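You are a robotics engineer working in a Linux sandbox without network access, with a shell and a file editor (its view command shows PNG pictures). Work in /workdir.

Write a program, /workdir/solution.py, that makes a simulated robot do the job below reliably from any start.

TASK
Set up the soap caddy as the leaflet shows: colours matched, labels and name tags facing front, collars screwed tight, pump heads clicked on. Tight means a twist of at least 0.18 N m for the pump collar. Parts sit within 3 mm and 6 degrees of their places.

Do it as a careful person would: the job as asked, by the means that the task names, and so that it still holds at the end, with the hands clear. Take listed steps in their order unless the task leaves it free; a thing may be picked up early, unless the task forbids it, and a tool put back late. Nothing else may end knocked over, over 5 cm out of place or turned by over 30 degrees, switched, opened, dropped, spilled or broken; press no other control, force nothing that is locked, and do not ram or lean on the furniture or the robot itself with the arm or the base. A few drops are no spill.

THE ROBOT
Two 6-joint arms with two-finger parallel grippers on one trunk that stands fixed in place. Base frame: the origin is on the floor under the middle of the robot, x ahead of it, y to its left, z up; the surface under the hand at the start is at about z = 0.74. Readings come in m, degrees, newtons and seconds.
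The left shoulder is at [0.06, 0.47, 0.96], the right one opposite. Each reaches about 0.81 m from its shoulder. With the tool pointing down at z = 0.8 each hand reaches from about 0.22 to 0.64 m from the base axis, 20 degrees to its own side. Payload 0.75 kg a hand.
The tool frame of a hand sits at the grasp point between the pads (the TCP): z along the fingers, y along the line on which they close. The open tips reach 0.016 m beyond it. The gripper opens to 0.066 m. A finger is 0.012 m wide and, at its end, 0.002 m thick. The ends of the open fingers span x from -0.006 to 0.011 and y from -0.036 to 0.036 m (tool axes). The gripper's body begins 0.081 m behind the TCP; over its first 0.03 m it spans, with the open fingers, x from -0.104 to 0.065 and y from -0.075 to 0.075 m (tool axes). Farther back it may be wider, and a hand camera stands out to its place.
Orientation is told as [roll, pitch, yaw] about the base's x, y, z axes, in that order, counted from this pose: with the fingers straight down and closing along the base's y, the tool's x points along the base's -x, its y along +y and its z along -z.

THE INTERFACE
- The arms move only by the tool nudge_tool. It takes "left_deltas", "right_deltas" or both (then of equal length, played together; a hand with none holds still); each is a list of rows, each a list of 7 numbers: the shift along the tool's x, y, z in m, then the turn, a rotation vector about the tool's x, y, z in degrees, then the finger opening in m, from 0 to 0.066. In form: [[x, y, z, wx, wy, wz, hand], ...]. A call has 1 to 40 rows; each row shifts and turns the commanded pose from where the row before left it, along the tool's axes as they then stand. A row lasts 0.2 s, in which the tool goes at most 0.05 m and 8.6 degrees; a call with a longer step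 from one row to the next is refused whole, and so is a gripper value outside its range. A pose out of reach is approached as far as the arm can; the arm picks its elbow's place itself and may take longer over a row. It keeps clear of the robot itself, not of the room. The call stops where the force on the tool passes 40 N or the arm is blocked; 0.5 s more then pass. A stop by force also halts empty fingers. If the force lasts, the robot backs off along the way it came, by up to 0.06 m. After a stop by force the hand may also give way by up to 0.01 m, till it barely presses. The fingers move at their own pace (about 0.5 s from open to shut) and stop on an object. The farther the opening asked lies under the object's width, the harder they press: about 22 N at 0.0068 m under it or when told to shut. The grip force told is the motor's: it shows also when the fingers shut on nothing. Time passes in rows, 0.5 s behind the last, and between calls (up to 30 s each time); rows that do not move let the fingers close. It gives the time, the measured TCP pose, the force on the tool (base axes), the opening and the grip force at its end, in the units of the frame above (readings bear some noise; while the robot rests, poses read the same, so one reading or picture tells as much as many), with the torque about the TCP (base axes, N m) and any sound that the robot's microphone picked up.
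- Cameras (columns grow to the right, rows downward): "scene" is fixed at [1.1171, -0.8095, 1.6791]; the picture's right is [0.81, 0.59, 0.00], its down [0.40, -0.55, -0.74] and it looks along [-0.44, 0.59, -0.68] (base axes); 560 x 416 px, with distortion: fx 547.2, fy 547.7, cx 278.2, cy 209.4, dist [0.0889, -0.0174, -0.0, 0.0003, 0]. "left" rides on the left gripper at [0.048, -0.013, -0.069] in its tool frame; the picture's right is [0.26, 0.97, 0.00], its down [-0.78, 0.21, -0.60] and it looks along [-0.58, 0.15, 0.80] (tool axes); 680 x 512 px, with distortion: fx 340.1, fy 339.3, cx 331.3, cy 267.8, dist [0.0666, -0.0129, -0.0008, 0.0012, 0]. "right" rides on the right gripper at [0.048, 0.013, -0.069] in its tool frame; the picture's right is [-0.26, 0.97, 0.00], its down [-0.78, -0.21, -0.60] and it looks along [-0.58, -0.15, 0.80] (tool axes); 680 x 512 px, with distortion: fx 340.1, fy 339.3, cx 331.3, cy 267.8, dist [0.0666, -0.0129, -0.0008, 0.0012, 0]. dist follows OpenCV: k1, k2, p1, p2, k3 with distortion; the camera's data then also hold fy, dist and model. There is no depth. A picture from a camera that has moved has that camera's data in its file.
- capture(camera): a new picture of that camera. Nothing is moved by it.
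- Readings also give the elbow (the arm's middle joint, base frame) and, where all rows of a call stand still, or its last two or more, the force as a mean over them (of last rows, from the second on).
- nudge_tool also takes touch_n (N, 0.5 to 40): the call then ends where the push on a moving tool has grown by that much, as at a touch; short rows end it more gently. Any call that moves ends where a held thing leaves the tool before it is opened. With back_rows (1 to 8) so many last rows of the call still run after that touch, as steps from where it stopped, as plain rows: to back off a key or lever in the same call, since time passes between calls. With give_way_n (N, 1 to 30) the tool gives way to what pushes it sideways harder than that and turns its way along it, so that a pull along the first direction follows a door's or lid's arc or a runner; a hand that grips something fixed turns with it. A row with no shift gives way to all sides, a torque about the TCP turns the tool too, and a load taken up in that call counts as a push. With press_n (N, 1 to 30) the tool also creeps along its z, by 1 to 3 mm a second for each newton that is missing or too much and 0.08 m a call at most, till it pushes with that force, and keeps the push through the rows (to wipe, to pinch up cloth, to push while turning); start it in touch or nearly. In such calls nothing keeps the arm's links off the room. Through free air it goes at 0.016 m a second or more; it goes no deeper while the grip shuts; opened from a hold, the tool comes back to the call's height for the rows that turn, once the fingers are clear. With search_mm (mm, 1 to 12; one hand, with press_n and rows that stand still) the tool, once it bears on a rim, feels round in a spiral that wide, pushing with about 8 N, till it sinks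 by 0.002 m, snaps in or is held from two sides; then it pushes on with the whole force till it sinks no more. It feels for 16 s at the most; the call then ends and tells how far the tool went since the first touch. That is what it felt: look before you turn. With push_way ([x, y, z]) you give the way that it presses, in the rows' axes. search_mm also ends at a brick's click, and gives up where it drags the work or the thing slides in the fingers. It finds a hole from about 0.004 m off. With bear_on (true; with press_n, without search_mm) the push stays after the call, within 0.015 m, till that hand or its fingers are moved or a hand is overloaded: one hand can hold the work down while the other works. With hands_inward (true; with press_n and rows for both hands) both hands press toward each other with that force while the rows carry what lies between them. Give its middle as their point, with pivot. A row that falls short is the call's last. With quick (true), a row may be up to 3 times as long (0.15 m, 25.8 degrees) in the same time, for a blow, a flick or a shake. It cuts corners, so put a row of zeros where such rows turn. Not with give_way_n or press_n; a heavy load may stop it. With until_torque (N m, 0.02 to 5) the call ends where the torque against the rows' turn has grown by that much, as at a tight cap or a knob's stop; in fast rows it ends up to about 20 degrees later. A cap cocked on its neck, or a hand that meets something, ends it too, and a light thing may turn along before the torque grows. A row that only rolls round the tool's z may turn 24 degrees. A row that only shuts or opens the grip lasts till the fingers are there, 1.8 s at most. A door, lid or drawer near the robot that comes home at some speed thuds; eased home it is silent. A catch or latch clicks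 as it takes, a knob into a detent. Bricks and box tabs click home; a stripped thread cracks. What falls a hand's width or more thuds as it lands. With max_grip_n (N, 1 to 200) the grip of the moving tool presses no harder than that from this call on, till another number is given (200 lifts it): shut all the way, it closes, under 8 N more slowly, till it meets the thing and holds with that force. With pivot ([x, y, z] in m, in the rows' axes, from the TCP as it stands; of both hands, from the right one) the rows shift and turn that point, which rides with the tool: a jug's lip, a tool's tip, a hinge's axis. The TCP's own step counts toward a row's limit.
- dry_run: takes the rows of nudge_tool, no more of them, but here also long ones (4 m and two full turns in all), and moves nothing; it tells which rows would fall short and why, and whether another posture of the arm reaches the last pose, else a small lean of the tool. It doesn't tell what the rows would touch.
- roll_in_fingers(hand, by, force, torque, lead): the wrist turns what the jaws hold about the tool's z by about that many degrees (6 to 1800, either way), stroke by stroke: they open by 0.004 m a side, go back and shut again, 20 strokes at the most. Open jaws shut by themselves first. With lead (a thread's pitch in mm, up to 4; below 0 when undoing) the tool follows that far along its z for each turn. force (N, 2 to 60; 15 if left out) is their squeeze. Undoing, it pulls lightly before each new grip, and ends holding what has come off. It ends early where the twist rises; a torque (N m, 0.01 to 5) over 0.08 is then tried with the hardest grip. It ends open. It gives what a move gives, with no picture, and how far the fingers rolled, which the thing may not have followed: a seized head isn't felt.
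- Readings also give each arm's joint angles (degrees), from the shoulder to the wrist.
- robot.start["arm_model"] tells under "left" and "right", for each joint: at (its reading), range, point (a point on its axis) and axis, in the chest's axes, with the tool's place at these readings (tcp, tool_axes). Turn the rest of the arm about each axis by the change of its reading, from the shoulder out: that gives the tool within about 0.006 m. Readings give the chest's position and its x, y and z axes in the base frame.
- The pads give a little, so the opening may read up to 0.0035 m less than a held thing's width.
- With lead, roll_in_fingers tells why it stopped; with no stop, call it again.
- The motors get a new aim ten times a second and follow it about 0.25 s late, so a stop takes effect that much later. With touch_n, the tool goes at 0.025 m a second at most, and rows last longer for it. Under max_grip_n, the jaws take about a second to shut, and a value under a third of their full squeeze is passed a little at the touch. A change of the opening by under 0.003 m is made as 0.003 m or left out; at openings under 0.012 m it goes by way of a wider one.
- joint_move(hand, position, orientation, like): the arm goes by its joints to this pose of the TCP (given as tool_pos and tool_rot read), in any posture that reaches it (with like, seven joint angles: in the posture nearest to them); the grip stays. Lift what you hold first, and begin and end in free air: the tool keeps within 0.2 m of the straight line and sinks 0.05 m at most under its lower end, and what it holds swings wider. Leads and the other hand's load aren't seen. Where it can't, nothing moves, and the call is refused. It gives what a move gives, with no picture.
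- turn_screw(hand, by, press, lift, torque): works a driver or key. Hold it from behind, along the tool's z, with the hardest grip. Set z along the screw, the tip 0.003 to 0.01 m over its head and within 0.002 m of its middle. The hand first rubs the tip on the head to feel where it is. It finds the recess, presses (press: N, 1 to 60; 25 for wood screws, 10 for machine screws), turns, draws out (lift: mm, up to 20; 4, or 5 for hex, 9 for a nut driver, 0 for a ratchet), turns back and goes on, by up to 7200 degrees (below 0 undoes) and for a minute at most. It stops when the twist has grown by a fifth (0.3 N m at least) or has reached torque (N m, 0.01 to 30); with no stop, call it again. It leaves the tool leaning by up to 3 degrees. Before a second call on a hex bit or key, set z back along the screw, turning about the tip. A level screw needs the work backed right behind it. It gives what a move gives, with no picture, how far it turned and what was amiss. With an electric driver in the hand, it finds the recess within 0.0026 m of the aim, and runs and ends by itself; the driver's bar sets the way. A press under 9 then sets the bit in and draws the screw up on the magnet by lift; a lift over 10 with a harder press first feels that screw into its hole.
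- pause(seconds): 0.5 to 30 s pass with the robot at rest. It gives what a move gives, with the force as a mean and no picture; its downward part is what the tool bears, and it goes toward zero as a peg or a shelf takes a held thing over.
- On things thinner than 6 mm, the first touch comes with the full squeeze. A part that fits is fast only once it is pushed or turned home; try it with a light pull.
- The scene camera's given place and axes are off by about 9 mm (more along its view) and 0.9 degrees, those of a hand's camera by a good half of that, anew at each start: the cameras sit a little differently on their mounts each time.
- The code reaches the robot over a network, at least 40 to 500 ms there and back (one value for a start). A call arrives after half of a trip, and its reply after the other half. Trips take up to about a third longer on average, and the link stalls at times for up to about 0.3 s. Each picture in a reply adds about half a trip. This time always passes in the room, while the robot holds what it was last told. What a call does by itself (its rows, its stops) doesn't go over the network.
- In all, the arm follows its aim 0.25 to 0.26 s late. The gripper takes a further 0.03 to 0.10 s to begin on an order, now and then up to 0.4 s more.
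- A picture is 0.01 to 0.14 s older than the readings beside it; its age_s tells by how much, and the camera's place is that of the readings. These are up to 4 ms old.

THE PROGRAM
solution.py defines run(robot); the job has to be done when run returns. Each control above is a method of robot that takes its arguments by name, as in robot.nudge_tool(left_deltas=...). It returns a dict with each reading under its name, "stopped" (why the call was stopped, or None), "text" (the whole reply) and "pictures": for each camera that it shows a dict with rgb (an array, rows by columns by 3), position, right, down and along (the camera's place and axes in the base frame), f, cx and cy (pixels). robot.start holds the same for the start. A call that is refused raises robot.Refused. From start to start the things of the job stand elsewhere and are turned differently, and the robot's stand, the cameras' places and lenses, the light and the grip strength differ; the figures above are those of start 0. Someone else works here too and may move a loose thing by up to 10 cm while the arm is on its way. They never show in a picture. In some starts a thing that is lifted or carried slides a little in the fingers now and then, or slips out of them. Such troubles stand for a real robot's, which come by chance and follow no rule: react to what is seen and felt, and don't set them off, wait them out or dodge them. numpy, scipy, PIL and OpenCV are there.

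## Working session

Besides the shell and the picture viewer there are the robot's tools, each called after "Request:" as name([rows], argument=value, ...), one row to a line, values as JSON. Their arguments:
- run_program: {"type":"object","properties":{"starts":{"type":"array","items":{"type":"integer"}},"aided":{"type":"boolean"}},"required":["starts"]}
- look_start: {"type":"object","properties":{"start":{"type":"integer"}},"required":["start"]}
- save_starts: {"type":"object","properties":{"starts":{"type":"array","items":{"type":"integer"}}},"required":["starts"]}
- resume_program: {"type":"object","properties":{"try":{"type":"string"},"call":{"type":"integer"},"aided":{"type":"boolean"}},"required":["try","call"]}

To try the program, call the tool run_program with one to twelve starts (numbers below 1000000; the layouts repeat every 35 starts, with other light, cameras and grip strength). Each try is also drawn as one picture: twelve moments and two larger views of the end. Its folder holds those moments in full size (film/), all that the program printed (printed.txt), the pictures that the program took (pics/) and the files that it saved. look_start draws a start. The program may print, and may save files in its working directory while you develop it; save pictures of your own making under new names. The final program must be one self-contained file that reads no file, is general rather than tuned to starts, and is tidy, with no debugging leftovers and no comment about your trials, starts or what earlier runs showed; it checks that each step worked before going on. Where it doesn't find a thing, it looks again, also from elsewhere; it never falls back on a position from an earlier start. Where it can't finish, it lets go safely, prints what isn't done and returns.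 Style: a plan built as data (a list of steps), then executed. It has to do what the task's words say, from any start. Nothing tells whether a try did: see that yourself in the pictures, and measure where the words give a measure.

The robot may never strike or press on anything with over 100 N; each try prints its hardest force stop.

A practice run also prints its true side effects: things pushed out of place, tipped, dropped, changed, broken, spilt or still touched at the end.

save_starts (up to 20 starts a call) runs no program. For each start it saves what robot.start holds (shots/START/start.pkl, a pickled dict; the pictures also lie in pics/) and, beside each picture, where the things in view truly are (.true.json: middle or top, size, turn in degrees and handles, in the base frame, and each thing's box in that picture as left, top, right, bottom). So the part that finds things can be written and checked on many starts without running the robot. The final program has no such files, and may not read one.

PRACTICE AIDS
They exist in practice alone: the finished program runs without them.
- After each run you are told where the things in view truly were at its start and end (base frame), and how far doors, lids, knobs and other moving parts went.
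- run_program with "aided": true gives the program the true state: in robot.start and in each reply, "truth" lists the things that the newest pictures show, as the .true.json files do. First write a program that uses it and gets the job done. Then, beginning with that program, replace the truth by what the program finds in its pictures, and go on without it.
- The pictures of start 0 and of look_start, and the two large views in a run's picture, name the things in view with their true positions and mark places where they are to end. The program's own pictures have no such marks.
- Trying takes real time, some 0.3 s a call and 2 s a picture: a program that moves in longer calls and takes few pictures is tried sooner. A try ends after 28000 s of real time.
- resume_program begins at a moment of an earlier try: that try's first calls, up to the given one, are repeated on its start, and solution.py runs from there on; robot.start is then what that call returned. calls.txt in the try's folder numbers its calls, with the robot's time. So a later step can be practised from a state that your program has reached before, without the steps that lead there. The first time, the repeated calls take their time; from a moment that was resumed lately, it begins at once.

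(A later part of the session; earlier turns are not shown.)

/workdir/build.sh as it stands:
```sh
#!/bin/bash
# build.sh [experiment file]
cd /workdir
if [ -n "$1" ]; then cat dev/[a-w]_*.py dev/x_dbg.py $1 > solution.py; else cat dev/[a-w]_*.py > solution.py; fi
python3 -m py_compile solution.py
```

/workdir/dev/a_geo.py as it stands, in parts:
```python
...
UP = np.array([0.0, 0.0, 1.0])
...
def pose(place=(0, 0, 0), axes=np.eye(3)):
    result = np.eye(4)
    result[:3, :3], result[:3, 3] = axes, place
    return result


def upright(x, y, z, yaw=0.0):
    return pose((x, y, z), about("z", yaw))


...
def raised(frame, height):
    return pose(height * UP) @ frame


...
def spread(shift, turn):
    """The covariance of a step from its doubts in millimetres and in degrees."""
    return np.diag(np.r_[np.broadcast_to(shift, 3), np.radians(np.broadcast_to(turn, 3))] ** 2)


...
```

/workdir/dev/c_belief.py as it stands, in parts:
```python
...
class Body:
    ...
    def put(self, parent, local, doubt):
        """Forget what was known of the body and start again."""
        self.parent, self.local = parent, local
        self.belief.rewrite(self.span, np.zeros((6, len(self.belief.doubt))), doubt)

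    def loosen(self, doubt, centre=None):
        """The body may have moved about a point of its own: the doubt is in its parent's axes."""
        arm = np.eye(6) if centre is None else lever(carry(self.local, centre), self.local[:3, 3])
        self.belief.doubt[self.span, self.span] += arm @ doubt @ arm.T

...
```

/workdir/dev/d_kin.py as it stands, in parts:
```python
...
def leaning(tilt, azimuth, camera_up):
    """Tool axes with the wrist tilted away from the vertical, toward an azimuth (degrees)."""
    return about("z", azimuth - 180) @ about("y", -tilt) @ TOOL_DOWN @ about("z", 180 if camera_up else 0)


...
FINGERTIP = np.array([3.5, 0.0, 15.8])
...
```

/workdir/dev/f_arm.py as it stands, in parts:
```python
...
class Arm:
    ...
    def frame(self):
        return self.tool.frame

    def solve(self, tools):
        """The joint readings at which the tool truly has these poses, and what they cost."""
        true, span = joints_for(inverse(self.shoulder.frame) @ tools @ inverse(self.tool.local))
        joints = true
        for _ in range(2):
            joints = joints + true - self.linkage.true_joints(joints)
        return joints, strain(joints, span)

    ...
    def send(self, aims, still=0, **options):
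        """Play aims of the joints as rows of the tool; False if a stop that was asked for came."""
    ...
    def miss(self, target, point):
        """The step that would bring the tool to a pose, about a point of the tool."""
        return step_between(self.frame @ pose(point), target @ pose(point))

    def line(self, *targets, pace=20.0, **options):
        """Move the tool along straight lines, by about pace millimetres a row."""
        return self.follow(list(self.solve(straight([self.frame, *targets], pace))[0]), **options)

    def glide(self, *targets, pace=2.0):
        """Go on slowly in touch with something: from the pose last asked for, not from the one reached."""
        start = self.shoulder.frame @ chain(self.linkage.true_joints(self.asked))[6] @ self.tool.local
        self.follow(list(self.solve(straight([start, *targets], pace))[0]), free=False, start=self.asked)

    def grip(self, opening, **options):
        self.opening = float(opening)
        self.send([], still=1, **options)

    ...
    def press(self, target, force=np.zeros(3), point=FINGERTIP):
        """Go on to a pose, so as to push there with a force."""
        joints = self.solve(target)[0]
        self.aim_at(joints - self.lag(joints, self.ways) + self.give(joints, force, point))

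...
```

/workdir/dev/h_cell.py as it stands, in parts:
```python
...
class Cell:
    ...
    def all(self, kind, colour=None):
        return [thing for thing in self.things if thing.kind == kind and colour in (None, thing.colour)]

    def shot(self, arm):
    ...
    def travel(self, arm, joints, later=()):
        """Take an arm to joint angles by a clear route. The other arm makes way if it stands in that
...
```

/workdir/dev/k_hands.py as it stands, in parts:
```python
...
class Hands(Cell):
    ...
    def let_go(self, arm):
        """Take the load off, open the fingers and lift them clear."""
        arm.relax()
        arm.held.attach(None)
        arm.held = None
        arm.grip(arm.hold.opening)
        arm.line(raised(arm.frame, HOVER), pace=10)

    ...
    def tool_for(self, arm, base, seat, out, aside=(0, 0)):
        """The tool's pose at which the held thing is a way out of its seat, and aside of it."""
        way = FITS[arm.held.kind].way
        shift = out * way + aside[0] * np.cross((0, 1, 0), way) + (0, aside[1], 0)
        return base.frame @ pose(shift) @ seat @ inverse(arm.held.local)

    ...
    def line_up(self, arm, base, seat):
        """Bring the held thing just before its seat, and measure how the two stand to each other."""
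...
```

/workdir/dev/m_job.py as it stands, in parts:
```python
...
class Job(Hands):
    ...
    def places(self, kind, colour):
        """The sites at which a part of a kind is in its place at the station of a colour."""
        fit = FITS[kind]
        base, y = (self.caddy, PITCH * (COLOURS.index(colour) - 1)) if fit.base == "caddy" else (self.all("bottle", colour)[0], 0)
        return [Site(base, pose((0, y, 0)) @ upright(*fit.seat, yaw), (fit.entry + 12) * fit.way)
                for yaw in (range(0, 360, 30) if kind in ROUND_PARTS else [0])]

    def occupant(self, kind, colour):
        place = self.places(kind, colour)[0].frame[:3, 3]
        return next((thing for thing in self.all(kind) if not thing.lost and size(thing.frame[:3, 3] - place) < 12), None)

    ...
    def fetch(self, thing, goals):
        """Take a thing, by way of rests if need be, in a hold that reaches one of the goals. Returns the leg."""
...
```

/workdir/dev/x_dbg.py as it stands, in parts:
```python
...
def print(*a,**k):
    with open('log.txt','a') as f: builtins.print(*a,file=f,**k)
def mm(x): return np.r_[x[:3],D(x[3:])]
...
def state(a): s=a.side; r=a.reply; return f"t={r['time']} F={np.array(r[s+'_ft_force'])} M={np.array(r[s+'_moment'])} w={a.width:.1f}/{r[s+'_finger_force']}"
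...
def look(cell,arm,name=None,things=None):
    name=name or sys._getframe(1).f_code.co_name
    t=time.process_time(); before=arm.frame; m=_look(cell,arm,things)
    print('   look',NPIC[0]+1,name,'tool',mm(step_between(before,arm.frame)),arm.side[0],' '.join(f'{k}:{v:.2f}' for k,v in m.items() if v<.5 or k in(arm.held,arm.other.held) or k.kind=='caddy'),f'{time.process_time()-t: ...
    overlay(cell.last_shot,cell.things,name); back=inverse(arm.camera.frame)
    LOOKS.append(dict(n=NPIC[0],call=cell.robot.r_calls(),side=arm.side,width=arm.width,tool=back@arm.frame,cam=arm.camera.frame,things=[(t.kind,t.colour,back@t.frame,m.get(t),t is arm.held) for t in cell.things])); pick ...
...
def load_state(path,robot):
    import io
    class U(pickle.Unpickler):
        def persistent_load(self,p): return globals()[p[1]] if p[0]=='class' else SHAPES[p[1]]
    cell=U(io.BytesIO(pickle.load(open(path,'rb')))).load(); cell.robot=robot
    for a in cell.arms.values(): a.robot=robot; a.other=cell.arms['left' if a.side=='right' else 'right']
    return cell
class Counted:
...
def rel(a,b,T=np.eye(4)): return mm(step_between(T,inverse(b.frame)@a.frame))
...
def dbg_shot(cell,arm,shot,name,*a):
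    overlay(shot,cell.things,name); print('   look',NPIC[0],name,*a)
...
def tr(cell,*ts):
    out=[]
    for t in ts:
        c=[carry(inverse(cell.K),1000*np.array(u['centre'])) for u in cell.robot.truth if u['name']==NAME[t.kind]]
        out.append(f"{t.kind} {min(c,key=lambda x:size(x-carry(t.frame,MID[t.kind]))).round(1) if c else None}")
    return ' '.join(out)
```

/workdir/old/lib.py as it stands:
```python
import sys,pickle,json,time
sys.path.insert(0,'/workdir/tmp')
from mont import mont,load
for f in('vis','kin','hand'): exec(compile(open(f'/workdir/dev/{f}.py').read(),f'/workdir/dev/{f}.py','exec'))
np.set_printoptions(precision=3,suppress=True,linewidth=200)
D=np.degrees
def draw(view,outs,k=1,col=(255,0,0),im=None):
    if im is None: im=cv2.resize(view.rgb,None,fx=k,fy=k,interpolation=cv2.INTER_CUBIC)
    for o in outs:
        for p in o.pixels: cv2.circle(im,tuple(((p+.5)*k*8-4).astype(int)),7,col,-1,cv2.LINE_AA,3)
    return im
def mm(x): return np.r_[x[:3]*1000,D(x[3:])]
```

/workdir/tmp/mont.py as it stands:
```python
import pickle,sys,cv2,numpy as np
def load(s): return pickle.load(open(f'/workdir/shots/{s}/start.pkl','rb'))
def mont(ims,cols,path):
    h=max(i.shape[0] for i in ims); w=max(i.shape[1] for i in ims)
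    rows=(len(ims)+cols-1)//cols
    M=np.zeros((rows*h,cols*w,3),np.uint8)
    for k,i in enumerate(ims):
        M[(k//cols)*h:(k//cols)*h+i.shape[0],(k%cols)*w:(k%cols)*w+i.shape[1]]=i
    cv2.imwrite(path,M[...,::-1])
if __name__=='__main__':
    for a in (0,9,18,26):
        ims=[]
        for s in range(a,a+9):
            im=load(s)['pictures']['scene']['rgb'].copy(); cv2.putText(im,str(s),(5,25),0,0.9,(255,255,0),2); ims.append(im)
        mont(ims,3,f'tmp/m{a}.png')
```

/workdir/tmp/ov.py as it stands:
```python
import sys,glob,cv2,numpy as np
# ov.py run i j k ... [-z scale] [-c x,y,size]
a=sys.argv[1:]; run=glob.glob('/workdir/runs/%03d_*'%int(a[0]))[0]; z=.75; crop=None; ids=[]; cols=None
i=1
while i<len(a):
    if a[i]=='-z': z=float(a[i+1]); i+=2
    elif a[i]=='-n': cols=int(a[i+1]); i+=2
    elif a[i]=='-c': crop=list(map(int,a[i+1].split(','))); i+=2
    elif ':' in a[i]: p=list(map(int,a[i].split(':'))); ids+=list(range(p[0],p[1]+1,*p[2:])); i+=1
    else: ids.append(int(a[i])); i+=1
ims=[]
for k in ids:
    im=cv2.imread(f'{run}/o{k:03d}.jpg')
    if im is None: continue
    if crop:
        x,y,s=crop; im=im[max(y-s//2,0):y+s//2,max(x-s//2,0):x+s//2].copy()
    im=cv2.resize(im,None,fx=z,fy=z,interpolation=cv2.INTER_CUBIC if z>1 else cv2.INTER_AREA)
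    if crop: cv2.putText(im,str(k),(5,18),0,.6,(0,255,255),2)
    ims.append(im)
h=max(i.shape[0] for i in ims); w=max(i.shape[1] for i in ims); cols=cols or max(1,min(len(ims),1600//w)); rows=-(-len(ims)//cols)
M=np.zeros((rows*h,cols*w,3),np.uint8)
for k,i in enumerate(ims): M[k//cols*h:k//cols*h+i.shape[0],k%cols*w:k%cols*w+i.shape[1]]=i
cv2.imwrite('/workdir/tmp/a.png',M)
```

```bash
cd /workdir; cat runs/040_start7/log.txt | grep -v '   look' | cut -c1-230 | tail -34; grep 'look' runs/040_start7/log.txt | tail -1
```

```text
   stroke right 33 18.0
   tightened True -3 [-0.04  0.04  0.02  0.03  0.02  0.02  0.    0.    0.01  0.05  0.03 -0.    0.05  0.01  0.12  0.27] [ -0.05  -0.1  107.39  -0.05  -0.01  59.7 ] truth-belief [-0.11  0.34  0.54]
== collar left lean 36 az 60 down w31.0 cost 0.83 [-36.86 -74.7  123.54]
      own [-1.98  2.06 35.02  0.7   0.96  0.15] [ 0.77 -0.06 -0.4   0.06  1.81  0.35] truth-belief [ 0.57 -0.29  0.35]
      obs [-1.22  0.74 34.65  0.13  0.81  0.17] [-0.23 -0.1   0.79  0.15  1.25  0.24] truth-belief [-0.08  0.98  0.74]
      home [-0.18  0.78 -0.43  0.42  0.03 -0.2 ] t=826.6 F=[-3.5  4.7  5. ] M=[-0.19 -0.12  0.02] w=30.0/26.6
   seated [-0.23  0.95 -0.01 -0.    0.   -0.01] truth-belief [0.46 0.17 0.37] 419
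   stroke right 37 0.0
   tightened True -3 [0.01 0.03 0.04 0.06 0.04 0.01 0.06 0.02 0.05 0.03 0.06 0.05 0.07 0.14 0.22 0.43] [ -0.05   0.65 107.88  -0.05  -0.04  59.93] truth-belief [ 0.3  -0.29  0.16]
== collar left lean 6 az 345 up w31.0 cost 0.08 [-32.08  69.81 123.86]
      own [-2.38  1.45 39.98  0.11  0.42 -0.63] [ 1.68 -0.08  1.49  0.23  1.12  1.65] truth-belief [ -0.48 -73.13 -47.77]
      obs [-2.33  1.02 39.29 -0.41  0.29 -0.58] [ 2.04 -0.01  2.18  0.23  1.66  1.61] truth-belief [ -0.48 -72.77 -47.11]
      home [ 0.22  0.25 -0.23 -0.91 -0.6   0.28] t=1027.6 F=[-2.7  3.3  5.3] M=[-0.1  -0.18  0.  ] w=30.0/27.2
   seated [ 0.19  0.28  0.   -0.    0.   -0.  ] truth-belief [ -3.38 -71.98  -7.74] 505
   stroke left 37 11.999999999999972
   tightened True -7 [ 0.    0.04  0.07  0.01  0.    0.02  0.    0.01 -0.01  0.01  0.01  0.02 -0.01  0.05  0.03  0.09  0.03  0.02  0.22  0.34] [  0.04  -0.21 107.88   0.02   0.09 119.99] truth-belief [ -3.   -71.51   0.13]
SAVED scollar call 566
== teal clip right lean 6 az 180 down w21.8 cost 0.03 [-36.87 -74.45 131.95]
      own [26.07  0.27 -0.82  0.36 -0.71 -0.02] [-1.93 -0.96  1.09  1.64  0.88 -1.19] truth-belief [-1.81  1.42  1.83]
      obs [23.65  0.28  0.92  0.88  0.05 -0.23] [ 0.18 -0.92 -0.94  1.14  1.65 -0.94] truth-belief [0.46 1.32 0.24]
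SAVED sclip call 583
14 [15.71 -0.54 -0.57  0.05  0.02 -0.22] clip [-14.  -74.8 139. ] collar [-38. -74. 125.] bottle [-37. -74.  68.] tag [  9.  -74.7  38. ] t=1219.3 F=[ 5.6  4.7 -0.3] M=[-0.09  0.11 -0.02] w=21.0/27.2
8 [ 7.39 -0.34 -0.58  0.01 -0.04  0.02] clip [-22.  -73.9 139. ] collar [-36. -74. 124.] bottle [-36. -74.  68.] tag [  9.  -74.7  38. ] t=1221.1 F=[5.8 5.  0.1] M=[-0.08  0.07  0.  ] w=21.0/26.9
5 [ 4.89 -0.79 -0.15  0.11 -0.07 -0.12] clip [-25.  -74.9 139. ] collar [-38. -74. 125.] bottle [-37. -74.  68.] tag [  9.  -74.7  38. ] t=1222.7 F=[4.9 6.1 0.5] M=[-0.03  0.11 -0.01] w=21.0/27.0
2 [ 0.97 -2.3   0.21 -0.19  0.22 -0.18] clip [-29.  -75.9 140. ] collar [-36. -75. 125.] bottle [-36. -74.  68.] tag [  9.  -74.7  38. ] t=1224.4 F=[ 2.4  2.  -1.4] M=[ 0.04 -0.13  0.01] w=20.9/27.1
0 [-1.19 -0.79 -0.37 -0.01  0.1   0.14] clip [-31.  -73.9 139. ] collar [-37. -74. 125.] bottle [-37. -74.  68.] tag [  9.  -74.7  38. ] t=1226.0 F=[ 6.   6.7 -0.4] M=[-0.07  0.06 -0.01] w=20.9/27.6
-3 [-3.55 -0.24 -0.18 -0.02  0.13  0.26] clip [-33. -74. 139.] collar [-39. -74. 125.] bottle [-38. -74.  68.] tag [  9.  -74.7  38. ] t=1227.6 F=[ 5.4  5.8 -0.3] M=[-0.08  0.12  0.  ] w=20.9/26.5
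-6 [-5.94 -0.77  0.46  0.05  0.04  0.18] clip [-36. -74. 140.] collar [-41. -74. 125.] bottle [-39. -74.  69.] tag [  9.  -74.7  38. ] t=1229.3 F=[6.  4.6 1.3] M=[-0.08  0.12 -0.01] w=20.9/26.9
-9 [-6.31 -1.58  0.47  0.12 -0.15 -0.01] clip [-36. -75. 140.] collar [-42. -75. 126.] bottle [-39. -74.  69.] tag [  9.  -74.7  38. ] t=1230.9 F=[ 6.2  5.9 -0.3] M=[-0.07  0.07 -0.05] w=20.9/26.7
-12 [-7.22 -2.76  0.78  0.13 -0.3  -0.62] clip [-37. -76. 140.] collar [-42. -76. 126.] bottle [-39. -75.  69.] tag [  9.  -74.7  38. ] t=1232.7 F=[ 7.5  5.3 -0.6] M=[-0.06  0.06 -0.05] w=20.9/27.0
-15 [-7.88 -3.26  1.    0.23 -0.56 -0.87] clip [-38. -77. 141.] collar [-43. -76. 126.] bottle [-40. -75.  69.] tag [  8.  -74.7  38. ] t=1234.7 F=[ 7.1  2.4 -1.1] M=[-0.07 -0.13 -0.01] w=20.9/27.7
-18 [-11.87  -4.5    2.     0.16  -0.34  -0.98] clip [-42. -78. 142.] collar [-47. -77. 127.] bottle [-42. -75.  70.] tag [  7.  -74.7  40. ] t=1236.7 F=[ 6.8  4.7 -1.2] M=[ 0.12 -0.14 -0.04] w=20.9/26.9
-21 [-12.87  -5.25   2.3    0.27  -0.57  -1.23] clip [-43. -79. 142.] collar [-48. -77. 127.] bottle [-42. -75.  70.] tag [  7.  -74.7  41. ] t=1238.7 F=[7.1 5.4 0.4] M=[-0.1  -0.05 -0.01] w=20.9/27.1
-24 [-15.97  -5.41   3.09   0.12  -0.52  -0.94] clip [-46. -79. 143.] collar [-51.  -78.1 127. ] bottle [-44. -76.  71.] tag [  6.  -74.7  42. ] t=1241.0 F=[ 7.3  2.7 -0.8] M=[ 0.14 -0.17  0.03] w=20.9/26.8
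   look 179 push
```

```bash
cd /workdir; python3 tmp/ov.py 40 165 166 168 170 172 179 -z .78; grep -c '!' runs/040_start7/log.txt; grep '!' runs/040_start7/log.txt | head
```

```text
0
```

View /workdir/tmp/a.png

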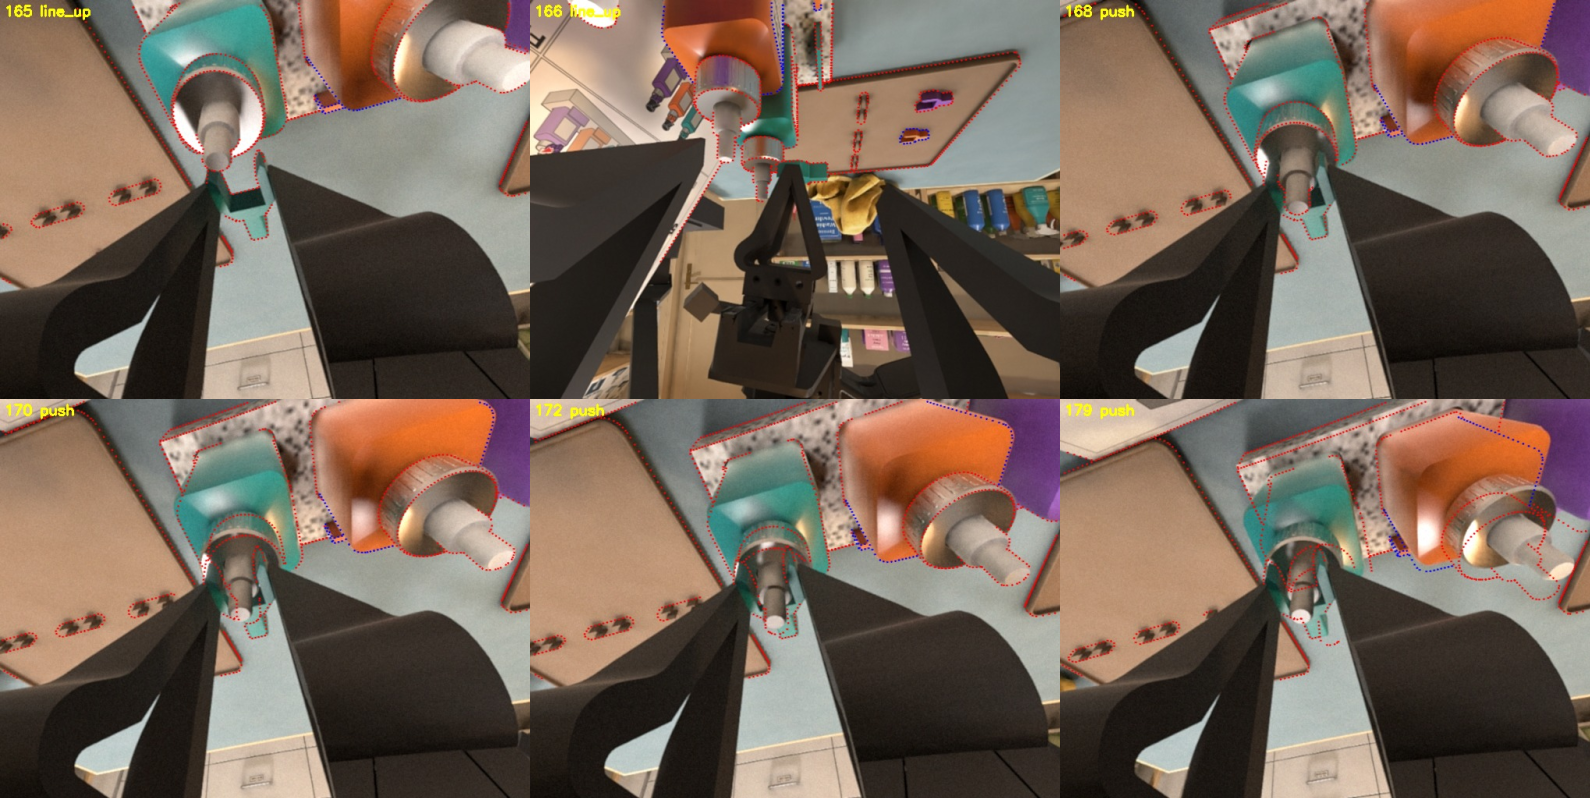

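```bash
cd /workdir; cat > exp/e29.py <<'E'
def run(robot):
    robot=Counted(robot); robot.calls=583; cell=load_state('/workdir/runs/040_start7/sclip.pkl',robot); R=cell.arms['right']; L=cell.arms['left']
    A=R; t=A.held; b=cell.all('bottle','teal')[0]; seat=upright(0,0,124.9); col=cell.occupant('collar','teal'); tag=cell.all('tag','teal')[0]
    for out in (14,5,-3,-5,4,10,0,-3):
        A.line(cell.tool_for(A,b,seat,out),pace=4,free=out>13); dbg_shot(cell,A,cell.shot(A),'push'); print(out,rel(t,b,seat),tr(cell,t,col,b,tag),state(A))
    A.glide(cell.tool_for(A,b,upright(0,0,122.5),-1)); dbg_shot(cell,A,cell.shot(A),'down'); print(rel(t,b,seat),tr(cell,t,col,b,tag),state(A))
    cell.let_go(A); t.put(b,upright(0,0,123.9),spread((1.5,.5,.5),(.3,.3,3))); cell.look(A); print('rest',rel(t,b),rel(b,cell.caddy),tr(cell,t,col,b,tag))
    ax=leaning(6,270,False); T=b.frame@pose(np.array((9,0,130))-ax@(FINGERTIP-3*UP),ax); A.opening=48.
    cell.travel(A,A.solve(raised(T,35))[0]); cell.look(A); A.line(raised(T,12)); A.line(T,pace=5); print(mm(A.miss(T,FINGERTIP))); cell.look(A)
    A.grip(0); print('pinch',state(A)); A.send([],still=5); print(state(A)); dbg_shot(cell,A,cell.shot(A),'pinch'); print(tr(cell,t,col,b,tag)); A.grip(48); A.line(raised(A.frame,35))
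    t.loosen(spread((1.5,.5,.5),(.3,.3,3))); cell.look(A); print('rest',rel(t,b),rel(b,cell.caddy),tr(cell,t,col,b,tag))
    t=cell.all('head')[0]; leg=cell.fetch(t,cell.places('head','teal')); A=leg.arm; b,seat,_=leg.site
    cell.line_up(A,b,seat)
    for out in (17,13,10,7,4,1):
        A.line(cell.tool_for(A,b,seat,out),pace=4,free=out>16); cell.look(A.other); print(out,rel(t,b,seat),tr(cell,t,col,b),state(A))
    for f in (4,8,12,16,20,25):
        A.press(cell.tool_for(A,b,seat,0),-f*UP,t.local[:3,3]); dbg_shot(cell,A.other,cell.shot(A.other),'press'); print('F',f,rel(t,b,seat),tr(cell,t,col,b),state(A))
    cell.let_go(A); t.put(b,seat,spread((.5,.5,3),(.5,.5,4))); cell.look(A); cell.look(A.other); print('rest',rel(t,b),tr(cell,t,col,b))
E
./build.sh exp/e29.py
```

```text
(no output)
```

Request:
resume_program(try="040_start7", call=583, aided=true)

```text
start 7: the program ran to its end; ended at 1330 s after 80 calls; force stops 0; side effects: none; picture: runs/041_start7/film.png
truly, at the start (base frame, m): square pump bottle middle [0.429, -0.317, 0.803], turned 98.0 degrees; name tag middle [0.524, -0.232, 0.762], turned 90.0 degrees; dip tube pump middle [0.41, 0.191, 0.819], turned 90.0 degrees; lock clip middle [0.605, -0.403, 0.75], turned 90.0 degrees; square pump bottle middle [0.429, -0.232, 0.803], turned 84.0 degrees; name tag middle [0.523, -0.402, 0.762], turned 90.0 degrees; dip tube pump middle [0.41, 0.263, 0.819], turned 90.0 degrees; lock clip middle [0.606, -0.318, 0.75], turned 90.0 degrees; square pump bottle middle [0.428, -0.402, 0.803], turned 94.0 degrees; name tag middle [0.524, -0.317, 0.762], turned 90.0 degrees; dip tube pump middle [0.411, 0.335, 0.819], turned 90.0 degrees; lock clip middle [0.606, -0.233,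 0.75], turned 90.0 degrees; pump collar middle [0.507, 0.178, 0.752], turned 90.0 degrees; press-on pump head middle [0.6, 0.181, 0.754], turned 105.0 degrees; pump collar middle [0.507, 0.263, 0.752], turned 90.0 degrees; press-on pump head middle [0.601, 0.26, 0.754], turned 80.0 degrees
truly, at the end (base frame, m): square pump bottle middle [0.434, -0.101, 0.807], turned 88.0 degrees; name tag middle [0.479, -0.102, 0.778], turned 88.0 degrees; dip tube pump middle [0.434, -0.1, 0.827], turned 151.0 degrees; lock clip middle [0.622, -0.163, 0.746], turned 178.0 degrees; square pump bottle middle [0.436, -0.029, 0.807], turned 87.0 degrees; name tag middle [0.482, -0.03, 0.778], turned 88.0 degrees; dip tube pump middle [0.436, -0.029, 0.827], turned -165.0 degrees; lock clip middle [0.607, -0.318, 0.75], turned 90.0 degrees; square pump bottle middle [0.439, 0.043, 0.807], turned 86.0 degrees; name tag middle [0.484, 0.041, 0.778], turned 88.0 degrees; dip tube pump middle [0.439, 0.044, 0.827], turned -103.0 degrees; lock clip middle [0.607, -0.233, 0.75], turned 90.0 degrees; pump collar middle [0.436, -0.029, 0.864], turned -52.0 degrees; press-on pump head middle [0.447, -0.101, 0.896], turned 87.0 degrees; pump collar middle [0.434, -0.101, 0.864], turned -39.0 degrees; press-on pump head middle [0.599, 0.26, 0.754], turned 79.0 degrees
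```

```bash
cd /workdir; cat runs/041_start7/log.txt | grep -v '   look' | cut -c1-230 | tail -44; grep 'look' runs/041_start7/log.txt | tail -1
```

```text
14 [16.13 -0.73 -0.75  0.13  0.07 -0.27] clip [-14.  -74.8 139. ] collar [-38. -74. 125.] bottle [-37. -74.  68.] tag [  9.  -74.7  38. ] t=1219.0 F=[ 6.2  5.2 -1.1] M=[-0.07  0.1  -0.02] w=21.0/26.9
5 [ 5.72 -0.26 -0.07  0.04 -0.17 -0.05] clip [-24.  -73.9 139. ] collar [-36. -74. 124.] bottle [-36. -73.  68.] tag [  9.  -74.7  38. ] t=1221.0 F=[ 3.7  4.3 -0.6] M=[ 0.   -0.02  0.  ] w=21.0/26.7
-3 [-3.94  0.06  0.02 -0.03  0.02  0.18] clip [-34. -74. 139.] collar [-40. -73. 125.] bottle [-38. -73.  68.] tag [  9.  -74.7  38. ] t=1223.0 F=[ 6.   4.9 -0.1] M=[-0.04  0.09 -0.02] w=21.0/26.9
-5 [-5.43 -0.67  0.35  0.05 -0.04  0.09] clip [-35. -74. 140.] collar [-41. -74. 125.] bottle [-39. -74.  69.] tag [  9.  -74.7  38. ] t=1224.6 F=[ 5.2  5.6 -1.4] M=[-0.08  0.08  0.01] w=20.9/27.0
4 [ 2.06 -0.38  0.    0.18  0.02  0.22] clip [-28.  -73.9 140. ] collar [-36. -74. 124.] bottle [-36. -74.  68.] tag [  9.  -74.7  38. ] t=1226.8 F=[-3.8 -3.8 -0.6] M=[ 0.08 -0.16  0.01] w=20.9/27.0
10 [ 8.73  0.03  0.92  0.15 -0.08  0.21] clip [-21.  -73.9 140. ] collar [-36. -74. 124.] bottle [-36. -74.  67.] tag [  9.  -74.7  38. ] t=1228.5 F=[-4.5 -4.3 -0.8] M=[ 0.09 -0.08  0.01] w=20.9/26.7
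0 [-0.32 -0.12  0.19 -0.02 -0.18  0.01] clip [-30.  -73.9 140. ] collar [-36. -74. 124.] bottle [-36. -74.  68.] tag [  9.  -74.7  38. ] t=1230.7 F=[ 5.3  4.7 -1. ] M=[-0.05  0.13 -0.05] w=20.9/27.7
-3 [-3.6   0.21 -0.03 -0.1  -0.12  0.03] clip [-33. -73. 139.] collar [-39. -73. 125.] bottle [-38. -73.  68.] tag [  9.  -74.7  38. ] t=1232.3 F=[ 4.3  5.4 -0.4] M=[-0.06  0.08 -0.03] w=20.9/27.2
[-1.56  0.99 -0.18  0.17 -0.37  0.05] clip [-31.  -72.9 139. ] collar [-37. -74. 125.] bottle [-37. -74.  68.] tag [  9.  -74.7  38. ] t=1234.3 F=[-2.8 -2.8  1.5] M=[-0.11  0.06  0.  ] w=20.9/26.5
rest [  0.26   0.89 123.62  -0.05   0.06  -0.51] [-10.04 -71.99   8.06   0.05   0.03   0.37] clip [-30.  -72.9 138. ] collar [-36. -74. 124.] bottle [-36. -74.  67.] tag [  9.  -74.7  38. ]
[-0.68  0.45 -0.54 -0.06  0.02  0.07]
pinch t=1261.1 F=[1.7 1.9 7.9] M=[-0.08  0.17 -0.01] w=30.7/27.1
t=1262.8 F=[1.3 1.4 7.1] M=[-0.07  0.15 -0.04] w=30.7/26.9
clip [-29.  -72.9 138. ] collar [-36. -73. 124.] bottle [-36. -73.  68.] tag [  9.  -74.7  38. ]
rest [ -0.26   1.11 123.86   0.06   0.07   0.28] [-10.02 -72.01   8.06   0.04   0.05   0.4 ] clip [ 152.4 -134.8    6. ] collar [-36. -73. 124.] bottle [-36. -73.  67.] tag [  8.  -74.7  38. ]
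== head left lean 30 az 150 down w23.6 cost 1.64 [-36.71 -74.39 143.83]
      own [-0.02 -0.89 20.34  0.04 -0.19  0.24] [-0.19  0.01 -0.45 -0.77 -0.05 -0.51] truth-belief [0.5  0.69 0.24]
      obs [ 0.24 -1.05 20.65 -0.24 -1.34  0.88] [-0.61  0.07 -0.57 -1.62 -1.04 -0.73] truth-belief [ 0.52  0.68 -0.29]
17 [ 0.6   1.02 20.87  0.09 -0.49  0.  ] head [-22.  -72.9 175. ] collar [-36. -73. 124.] bottle [-36. -73.  67.] t=1301.5 F=[-4.3  6.4 -1.4] M=[-0.06 -0.11  0.01] w=23.9/27.2
13 [-0.54  0.69 11.37  0.46  0.15 -0.03] head [-23.  -72.9 165. ] collar [-37. -73. 124.] bottle [-37. -73.  68.] t=1304.1 F=[-4.1  5.7  1. ] M=[-0.07 -0.06 -0.01] w=23.9/26.8
10 [-0.25  0.28 12.27  0.05  0.06  0.15] head [-23.  -72.9 166. ] collar [-37. -73. 124.] bottle [-37. -73.  68.] t=1306.4 F=[ 3.4 -5.  -0.4] M=[-0.02  0.01 -0.02] w=23.9/26.7
7 [ 0.54 -1.2  10.76  0.03 -0.19 -0.1 ] head [-22.  -74.9 164. ] collar [-36. -75. 125.] bottle [-36. -74.  68.] t=1309.0 F=[ 2.6 -3.1  6.4] M=[ 0.11  0.02 -0.01] w=23.9/26.5
4 [ 0.14 -0.52 10.65 -0.06 -0.17 -0.01] head [-22.  -73.9 164. ] collar [-36. -74. 124.] bottle [-36. -74.  68.] t=1311.5 F=[ 5.3 -9.   2.8] M=[0.11 0.01 0.01] w=23.9/27.6
1 [ 1.11 -2.76  7.27 -0.98 -0.65 -0.07] head [-22.  -75.9 161. ] collar [-36. -75. 125.] bottle [-36. -75.  68.] t=1314.1 F=[ 1.9 -3.7  9.1] M=[0.08 0.06 0.  ] w=23.9/27.5
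F 4 [ 0.33 -1.18  5.97 -0.49 -0.4   0.12] head [-22.  -73.9 160. ] collar [-36. -74. 124.] bottle [-36. -74.  67.] t=1316.2 F=[-3.6  2.3  9.1] M=[-0.1  -0.13 -0.01] w=23.9/26.7
      ! 1317.7 ['heard: snap']
F 8 [-0.1  -0.42  2.06 -0.16  0.05 -0.01] head [-23.  -73.9 156. ] collar [-36. -73. 124.] bottle [-36. -74.  67.] t=1317.7 F=[ 2.6 -4.9 15.5] M=[ 0.01 -0.14  0.01] w=23.9/27.4
F 12 [-0.64 -0.34  1.14 -0.05  0.01 -0.15] head [-23.  -73.9 155. ] collar [-37. -73. 124.] bottle [-37. -74.  67.] t=1319.0 F=[ 4.9 -7.3 20. ] M=[-0.07 -0.14  0.02] w=23.9/27.2
F 16 [-1.02  0.56  0.97  0.26  0.    0.1 ] head [-23.  -72.9 156. ] collar [-37. -73. 124.] bottle [-37. -73.  67.] t=1320.5 F=[ 4.5 -5.7 23.4] M=[-0.03 -0.03  0.01] w=23.9/26.6
F 20 [-2.08  1.56 -2.71  0.68  0.39 -0.13] head [-24.  -71.9 156. ] collar [-37. -72. 124.] bottle [-37. -73.  68.] t=1321.9 F=[ 4.1 -7.2 27. ] M=[ 0.   -0.17 -0.02] w=22.3/27.2
F 25 [ -3.96   5.14 -11.03   1.7    1.25   0.14] head [-24.1 -69.9 156. ] collar [-37. -71. 125.] bottle [-37. -72.  68.] t=1323.3 F=[ 3.3 -6.4 26. ] M=[-0.03 -0.14  0.02] w=21.8/28.3
rest [  0.09   0.54 136.92   0.01  -0.07  -1.16] head [-23.  -73.9 156. ] collar [-36. -74. 124.] bottle [-36. -74.  67.]
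   look 35 run tool [ 0.12 -0.02 -0.09 -0.04 -0.03 -0.03] r caddy:0.76 teal clip:0.09 0.5s
```

```bash
cd /workdir; python3 tmp/ov.py 41 10 12 13 14 21 35 -z .78
```

```text
(no output)
```

View /workdir/tmp/a.png

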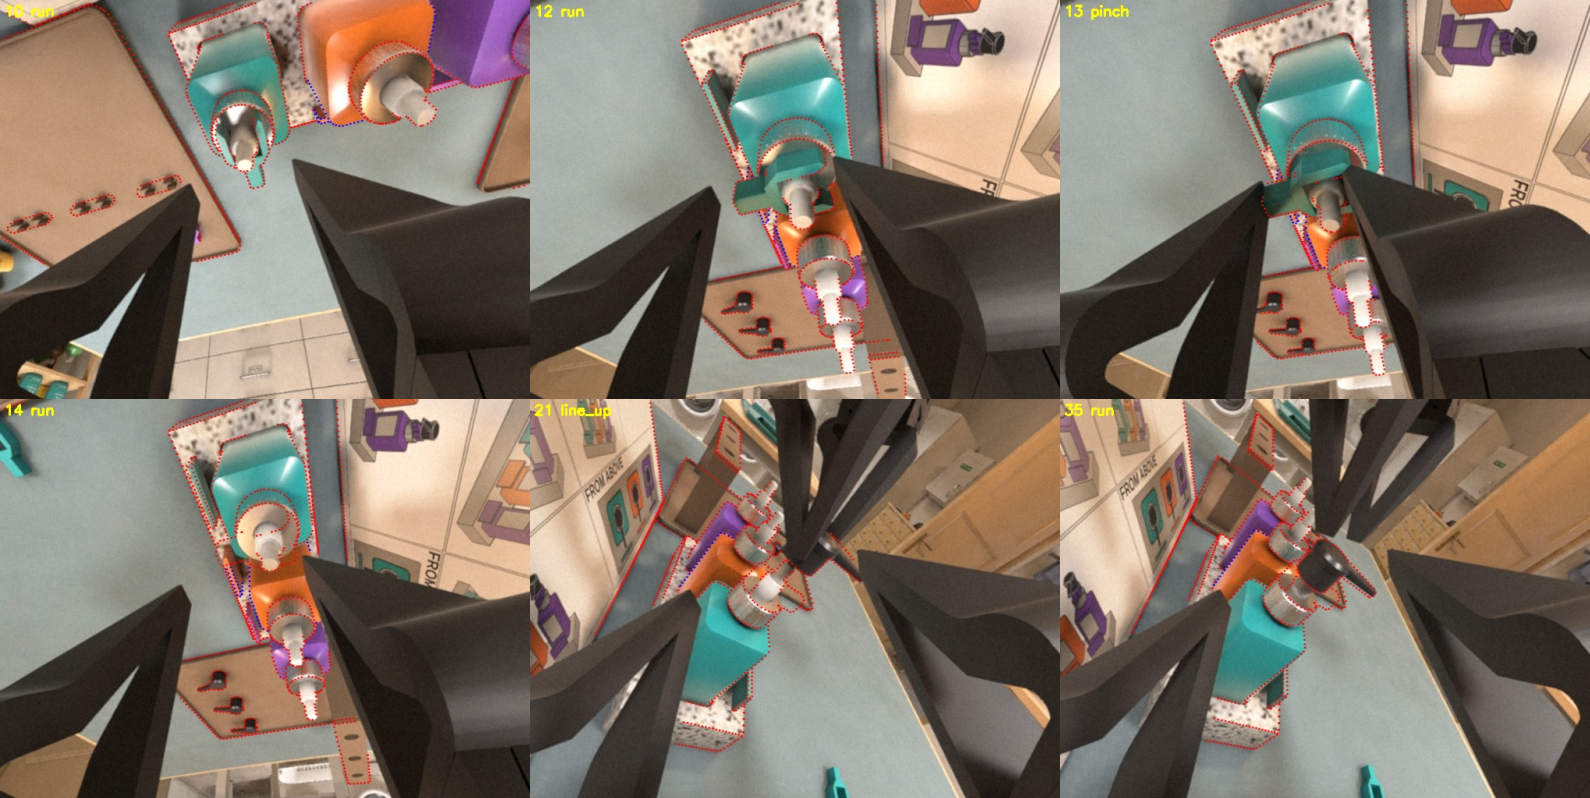

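```bash
cd /workdir; cat tmp/lib.py tmp/sf.py | head -70; ls shots | wc -l; python3 - <<'E'
import cv2,numpy as np
ims=[cv2.resize(cv2.imread(f'/workdir/shots/{k}/pics/000_scene.png'),None,fx=.7,fy=.7,interpolation=cv2.INTER_AREA) for k in (0,1,3,5,8,12,16,19,22,25,29,33)]
h,w=max(i.shape[0] for i in ims),max(i.shape[1] for i in ims)
M=np.zeros((3*h,4*w,3),np.uint8)
for k,i in enumerate(ims): M[k//4*h:k//4*h+i.shape[0],k%4*w:k%4*w+i.shape[1]]=i
cv2.imwrite('/workdir/tmp/a.png',M)
E
```

```text
import sys,pickle,json,time,glob
sys.path.insert(0,'/workdir/tmp')
from mont import mont,load
for f in sorted(glob.glob('/workdir/dev/[a-w]_*.py')): exec(compile(open(f).read(),f,'exec'))
np.set_printoptions(precision=3,suppress=True,linewidth=200)
D=np.degrees
def draw(view,outs,k=1,col=(255,0,0),im=None):
    if im is None: im=cv2.resize(view.rgb,None,fx=k,fy=k,interpolation=cv2.INTER_CUBIC)
    for o in outs:
        for p in o.pixels: cv2.circle(im,tuple(((p+.5)*k*8-4).astype(int)),7,col,-1,cv2.LINE_AA,3)
    return im
def mm(x): return np.r_[x[:3],D(x[3:])]
# shape fit: shared parameters, a free pose per picture
from lib import *
from scipy.optimize import least_squares
def pic(path):
    d=json.load(open(path+'.json')); d['rgb']=cv2.imread(path+'.png')[...,::-1].copy(); return View(d)
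def shapefit(make,P,sig,items,tone,rounds=(3,2,1.4,1,1,.8),show=True,zoom=3,half=110):
    """items: dict(view,frame(in camera),screens,doubt(6x6 in camera axes))"""
    names=list(P); p=np.array([P[k] for k in names],float); p0=p.copy(); s=np.array([sig[k] for k in names])
    for it in items: it['f0']=it['frame'].copy()
    for w in rounds:
        n=len(p)+6*len(items); H=np.zeros((n,n)); g=np.zeros(n); sh=make(dict(zip(names,p))); alts=[make(dict(zip(names,p+.2*e))) for e in np.eye(len(p))]; res=[]
        for i,it in enumerate(items):
            o=Outline(it['view'],sh,tone,it['frame'],it['screens'],2.5); off,wt=o.peaks(int(2.5*w+2)); share=wt*np.exp(-.5*(off/w)**2); share/=share.sum(1,keepdims=True)+.15
            W=share.sum(1); m=(share*off).sum(1)/np.maximum(W,1e-6)
            pts=carry(inverse(it['frame']),o.seen); run=sh.end-sh.start; t=np.clip(((pts[:,None]-sh.start)*run).sum(-1)/np.maximum((run*run).sum(-1),1e-9),0,1)
            e=np.linalg.norm(sh.start+t[...,None]*run-pts[:,None],axis=-1).argmin(1); t=t[np.arange(len(e)),e][:,None]
            J=np.zeros((len(o),n))
            for k,a in enumerate(alts):
                d=(a.start[e]*(1-t)+a.end[e]*t-pts)/.2@it['frame'][:3,:3].T; J[:,k]=(o.pull[:,:3]*d).sum(1)
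            sl=slice(len(p)+6*i,len(p)+6*i+6); J[:,sl]=o.pull; H+=J.T@(J*W[:,None])/3; g+=J.T@(W*m)/3
            Pi=np.linalg.inv(it['doubt']); H[sl,sl]+=Pi; g[sl]+=Pi@step_between(it['frame'],it['f0']); res.append(np.sqrt((W*m*m).sum()/W.sum())); it['o']=o; it['m']=m; it['W']=W
        H[:len(p),:len(p)]+=np.diag(1/s**2); g[:len(p)]+=(p0-p)/s**2; x=np.linalg.solve(H,g); p=p+x[:len(p)]
        for i,it in enumerate(items): it['frame']=shifted(it['frame'],x[len(p)+6*i:][:6])
    sd=np.sqrt(np.diag(np.linalg.inv(H))); print(' '.join(f'{k}={v:.2f}({e:.2f})' for k,v,e in zip(names,p,sd)),'rms',np.round(res,2))
    for it in items: print(mm(step_between(np.eye(4),inverse(it['f0'])@it['frame'])))
    ims=[]
    for it in items[:6]:
        o=it['o']; c=(o.pixels.min(0)+o.pixels.max(0))/2; z=min(250/(np.ptp(o.pixels,axis=0).max()/2+8),6); M=np.array([[z,0,260-z*c[0]],[0,z,260-z*c[1]]]); im=cv2.warpAffine(it['view'].rgb,M,(520,520),flags=cv2.INTER_CUBIC)
        for q,nn,m,W in zip(o.pixels,o.normals,it['m'],it['W']):
            a=M@np.r_[q,1]; cv2.circle(im,tuple((a*8).astype(int)),9,(0,0,255) if W>.3 else (0,255,0),-1,cv2.LINE_AA,3)
        ims.append(im)
    mont(ims,3,'/workdir/tmp/a.png'); return dict(zip(names,p))
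35
```

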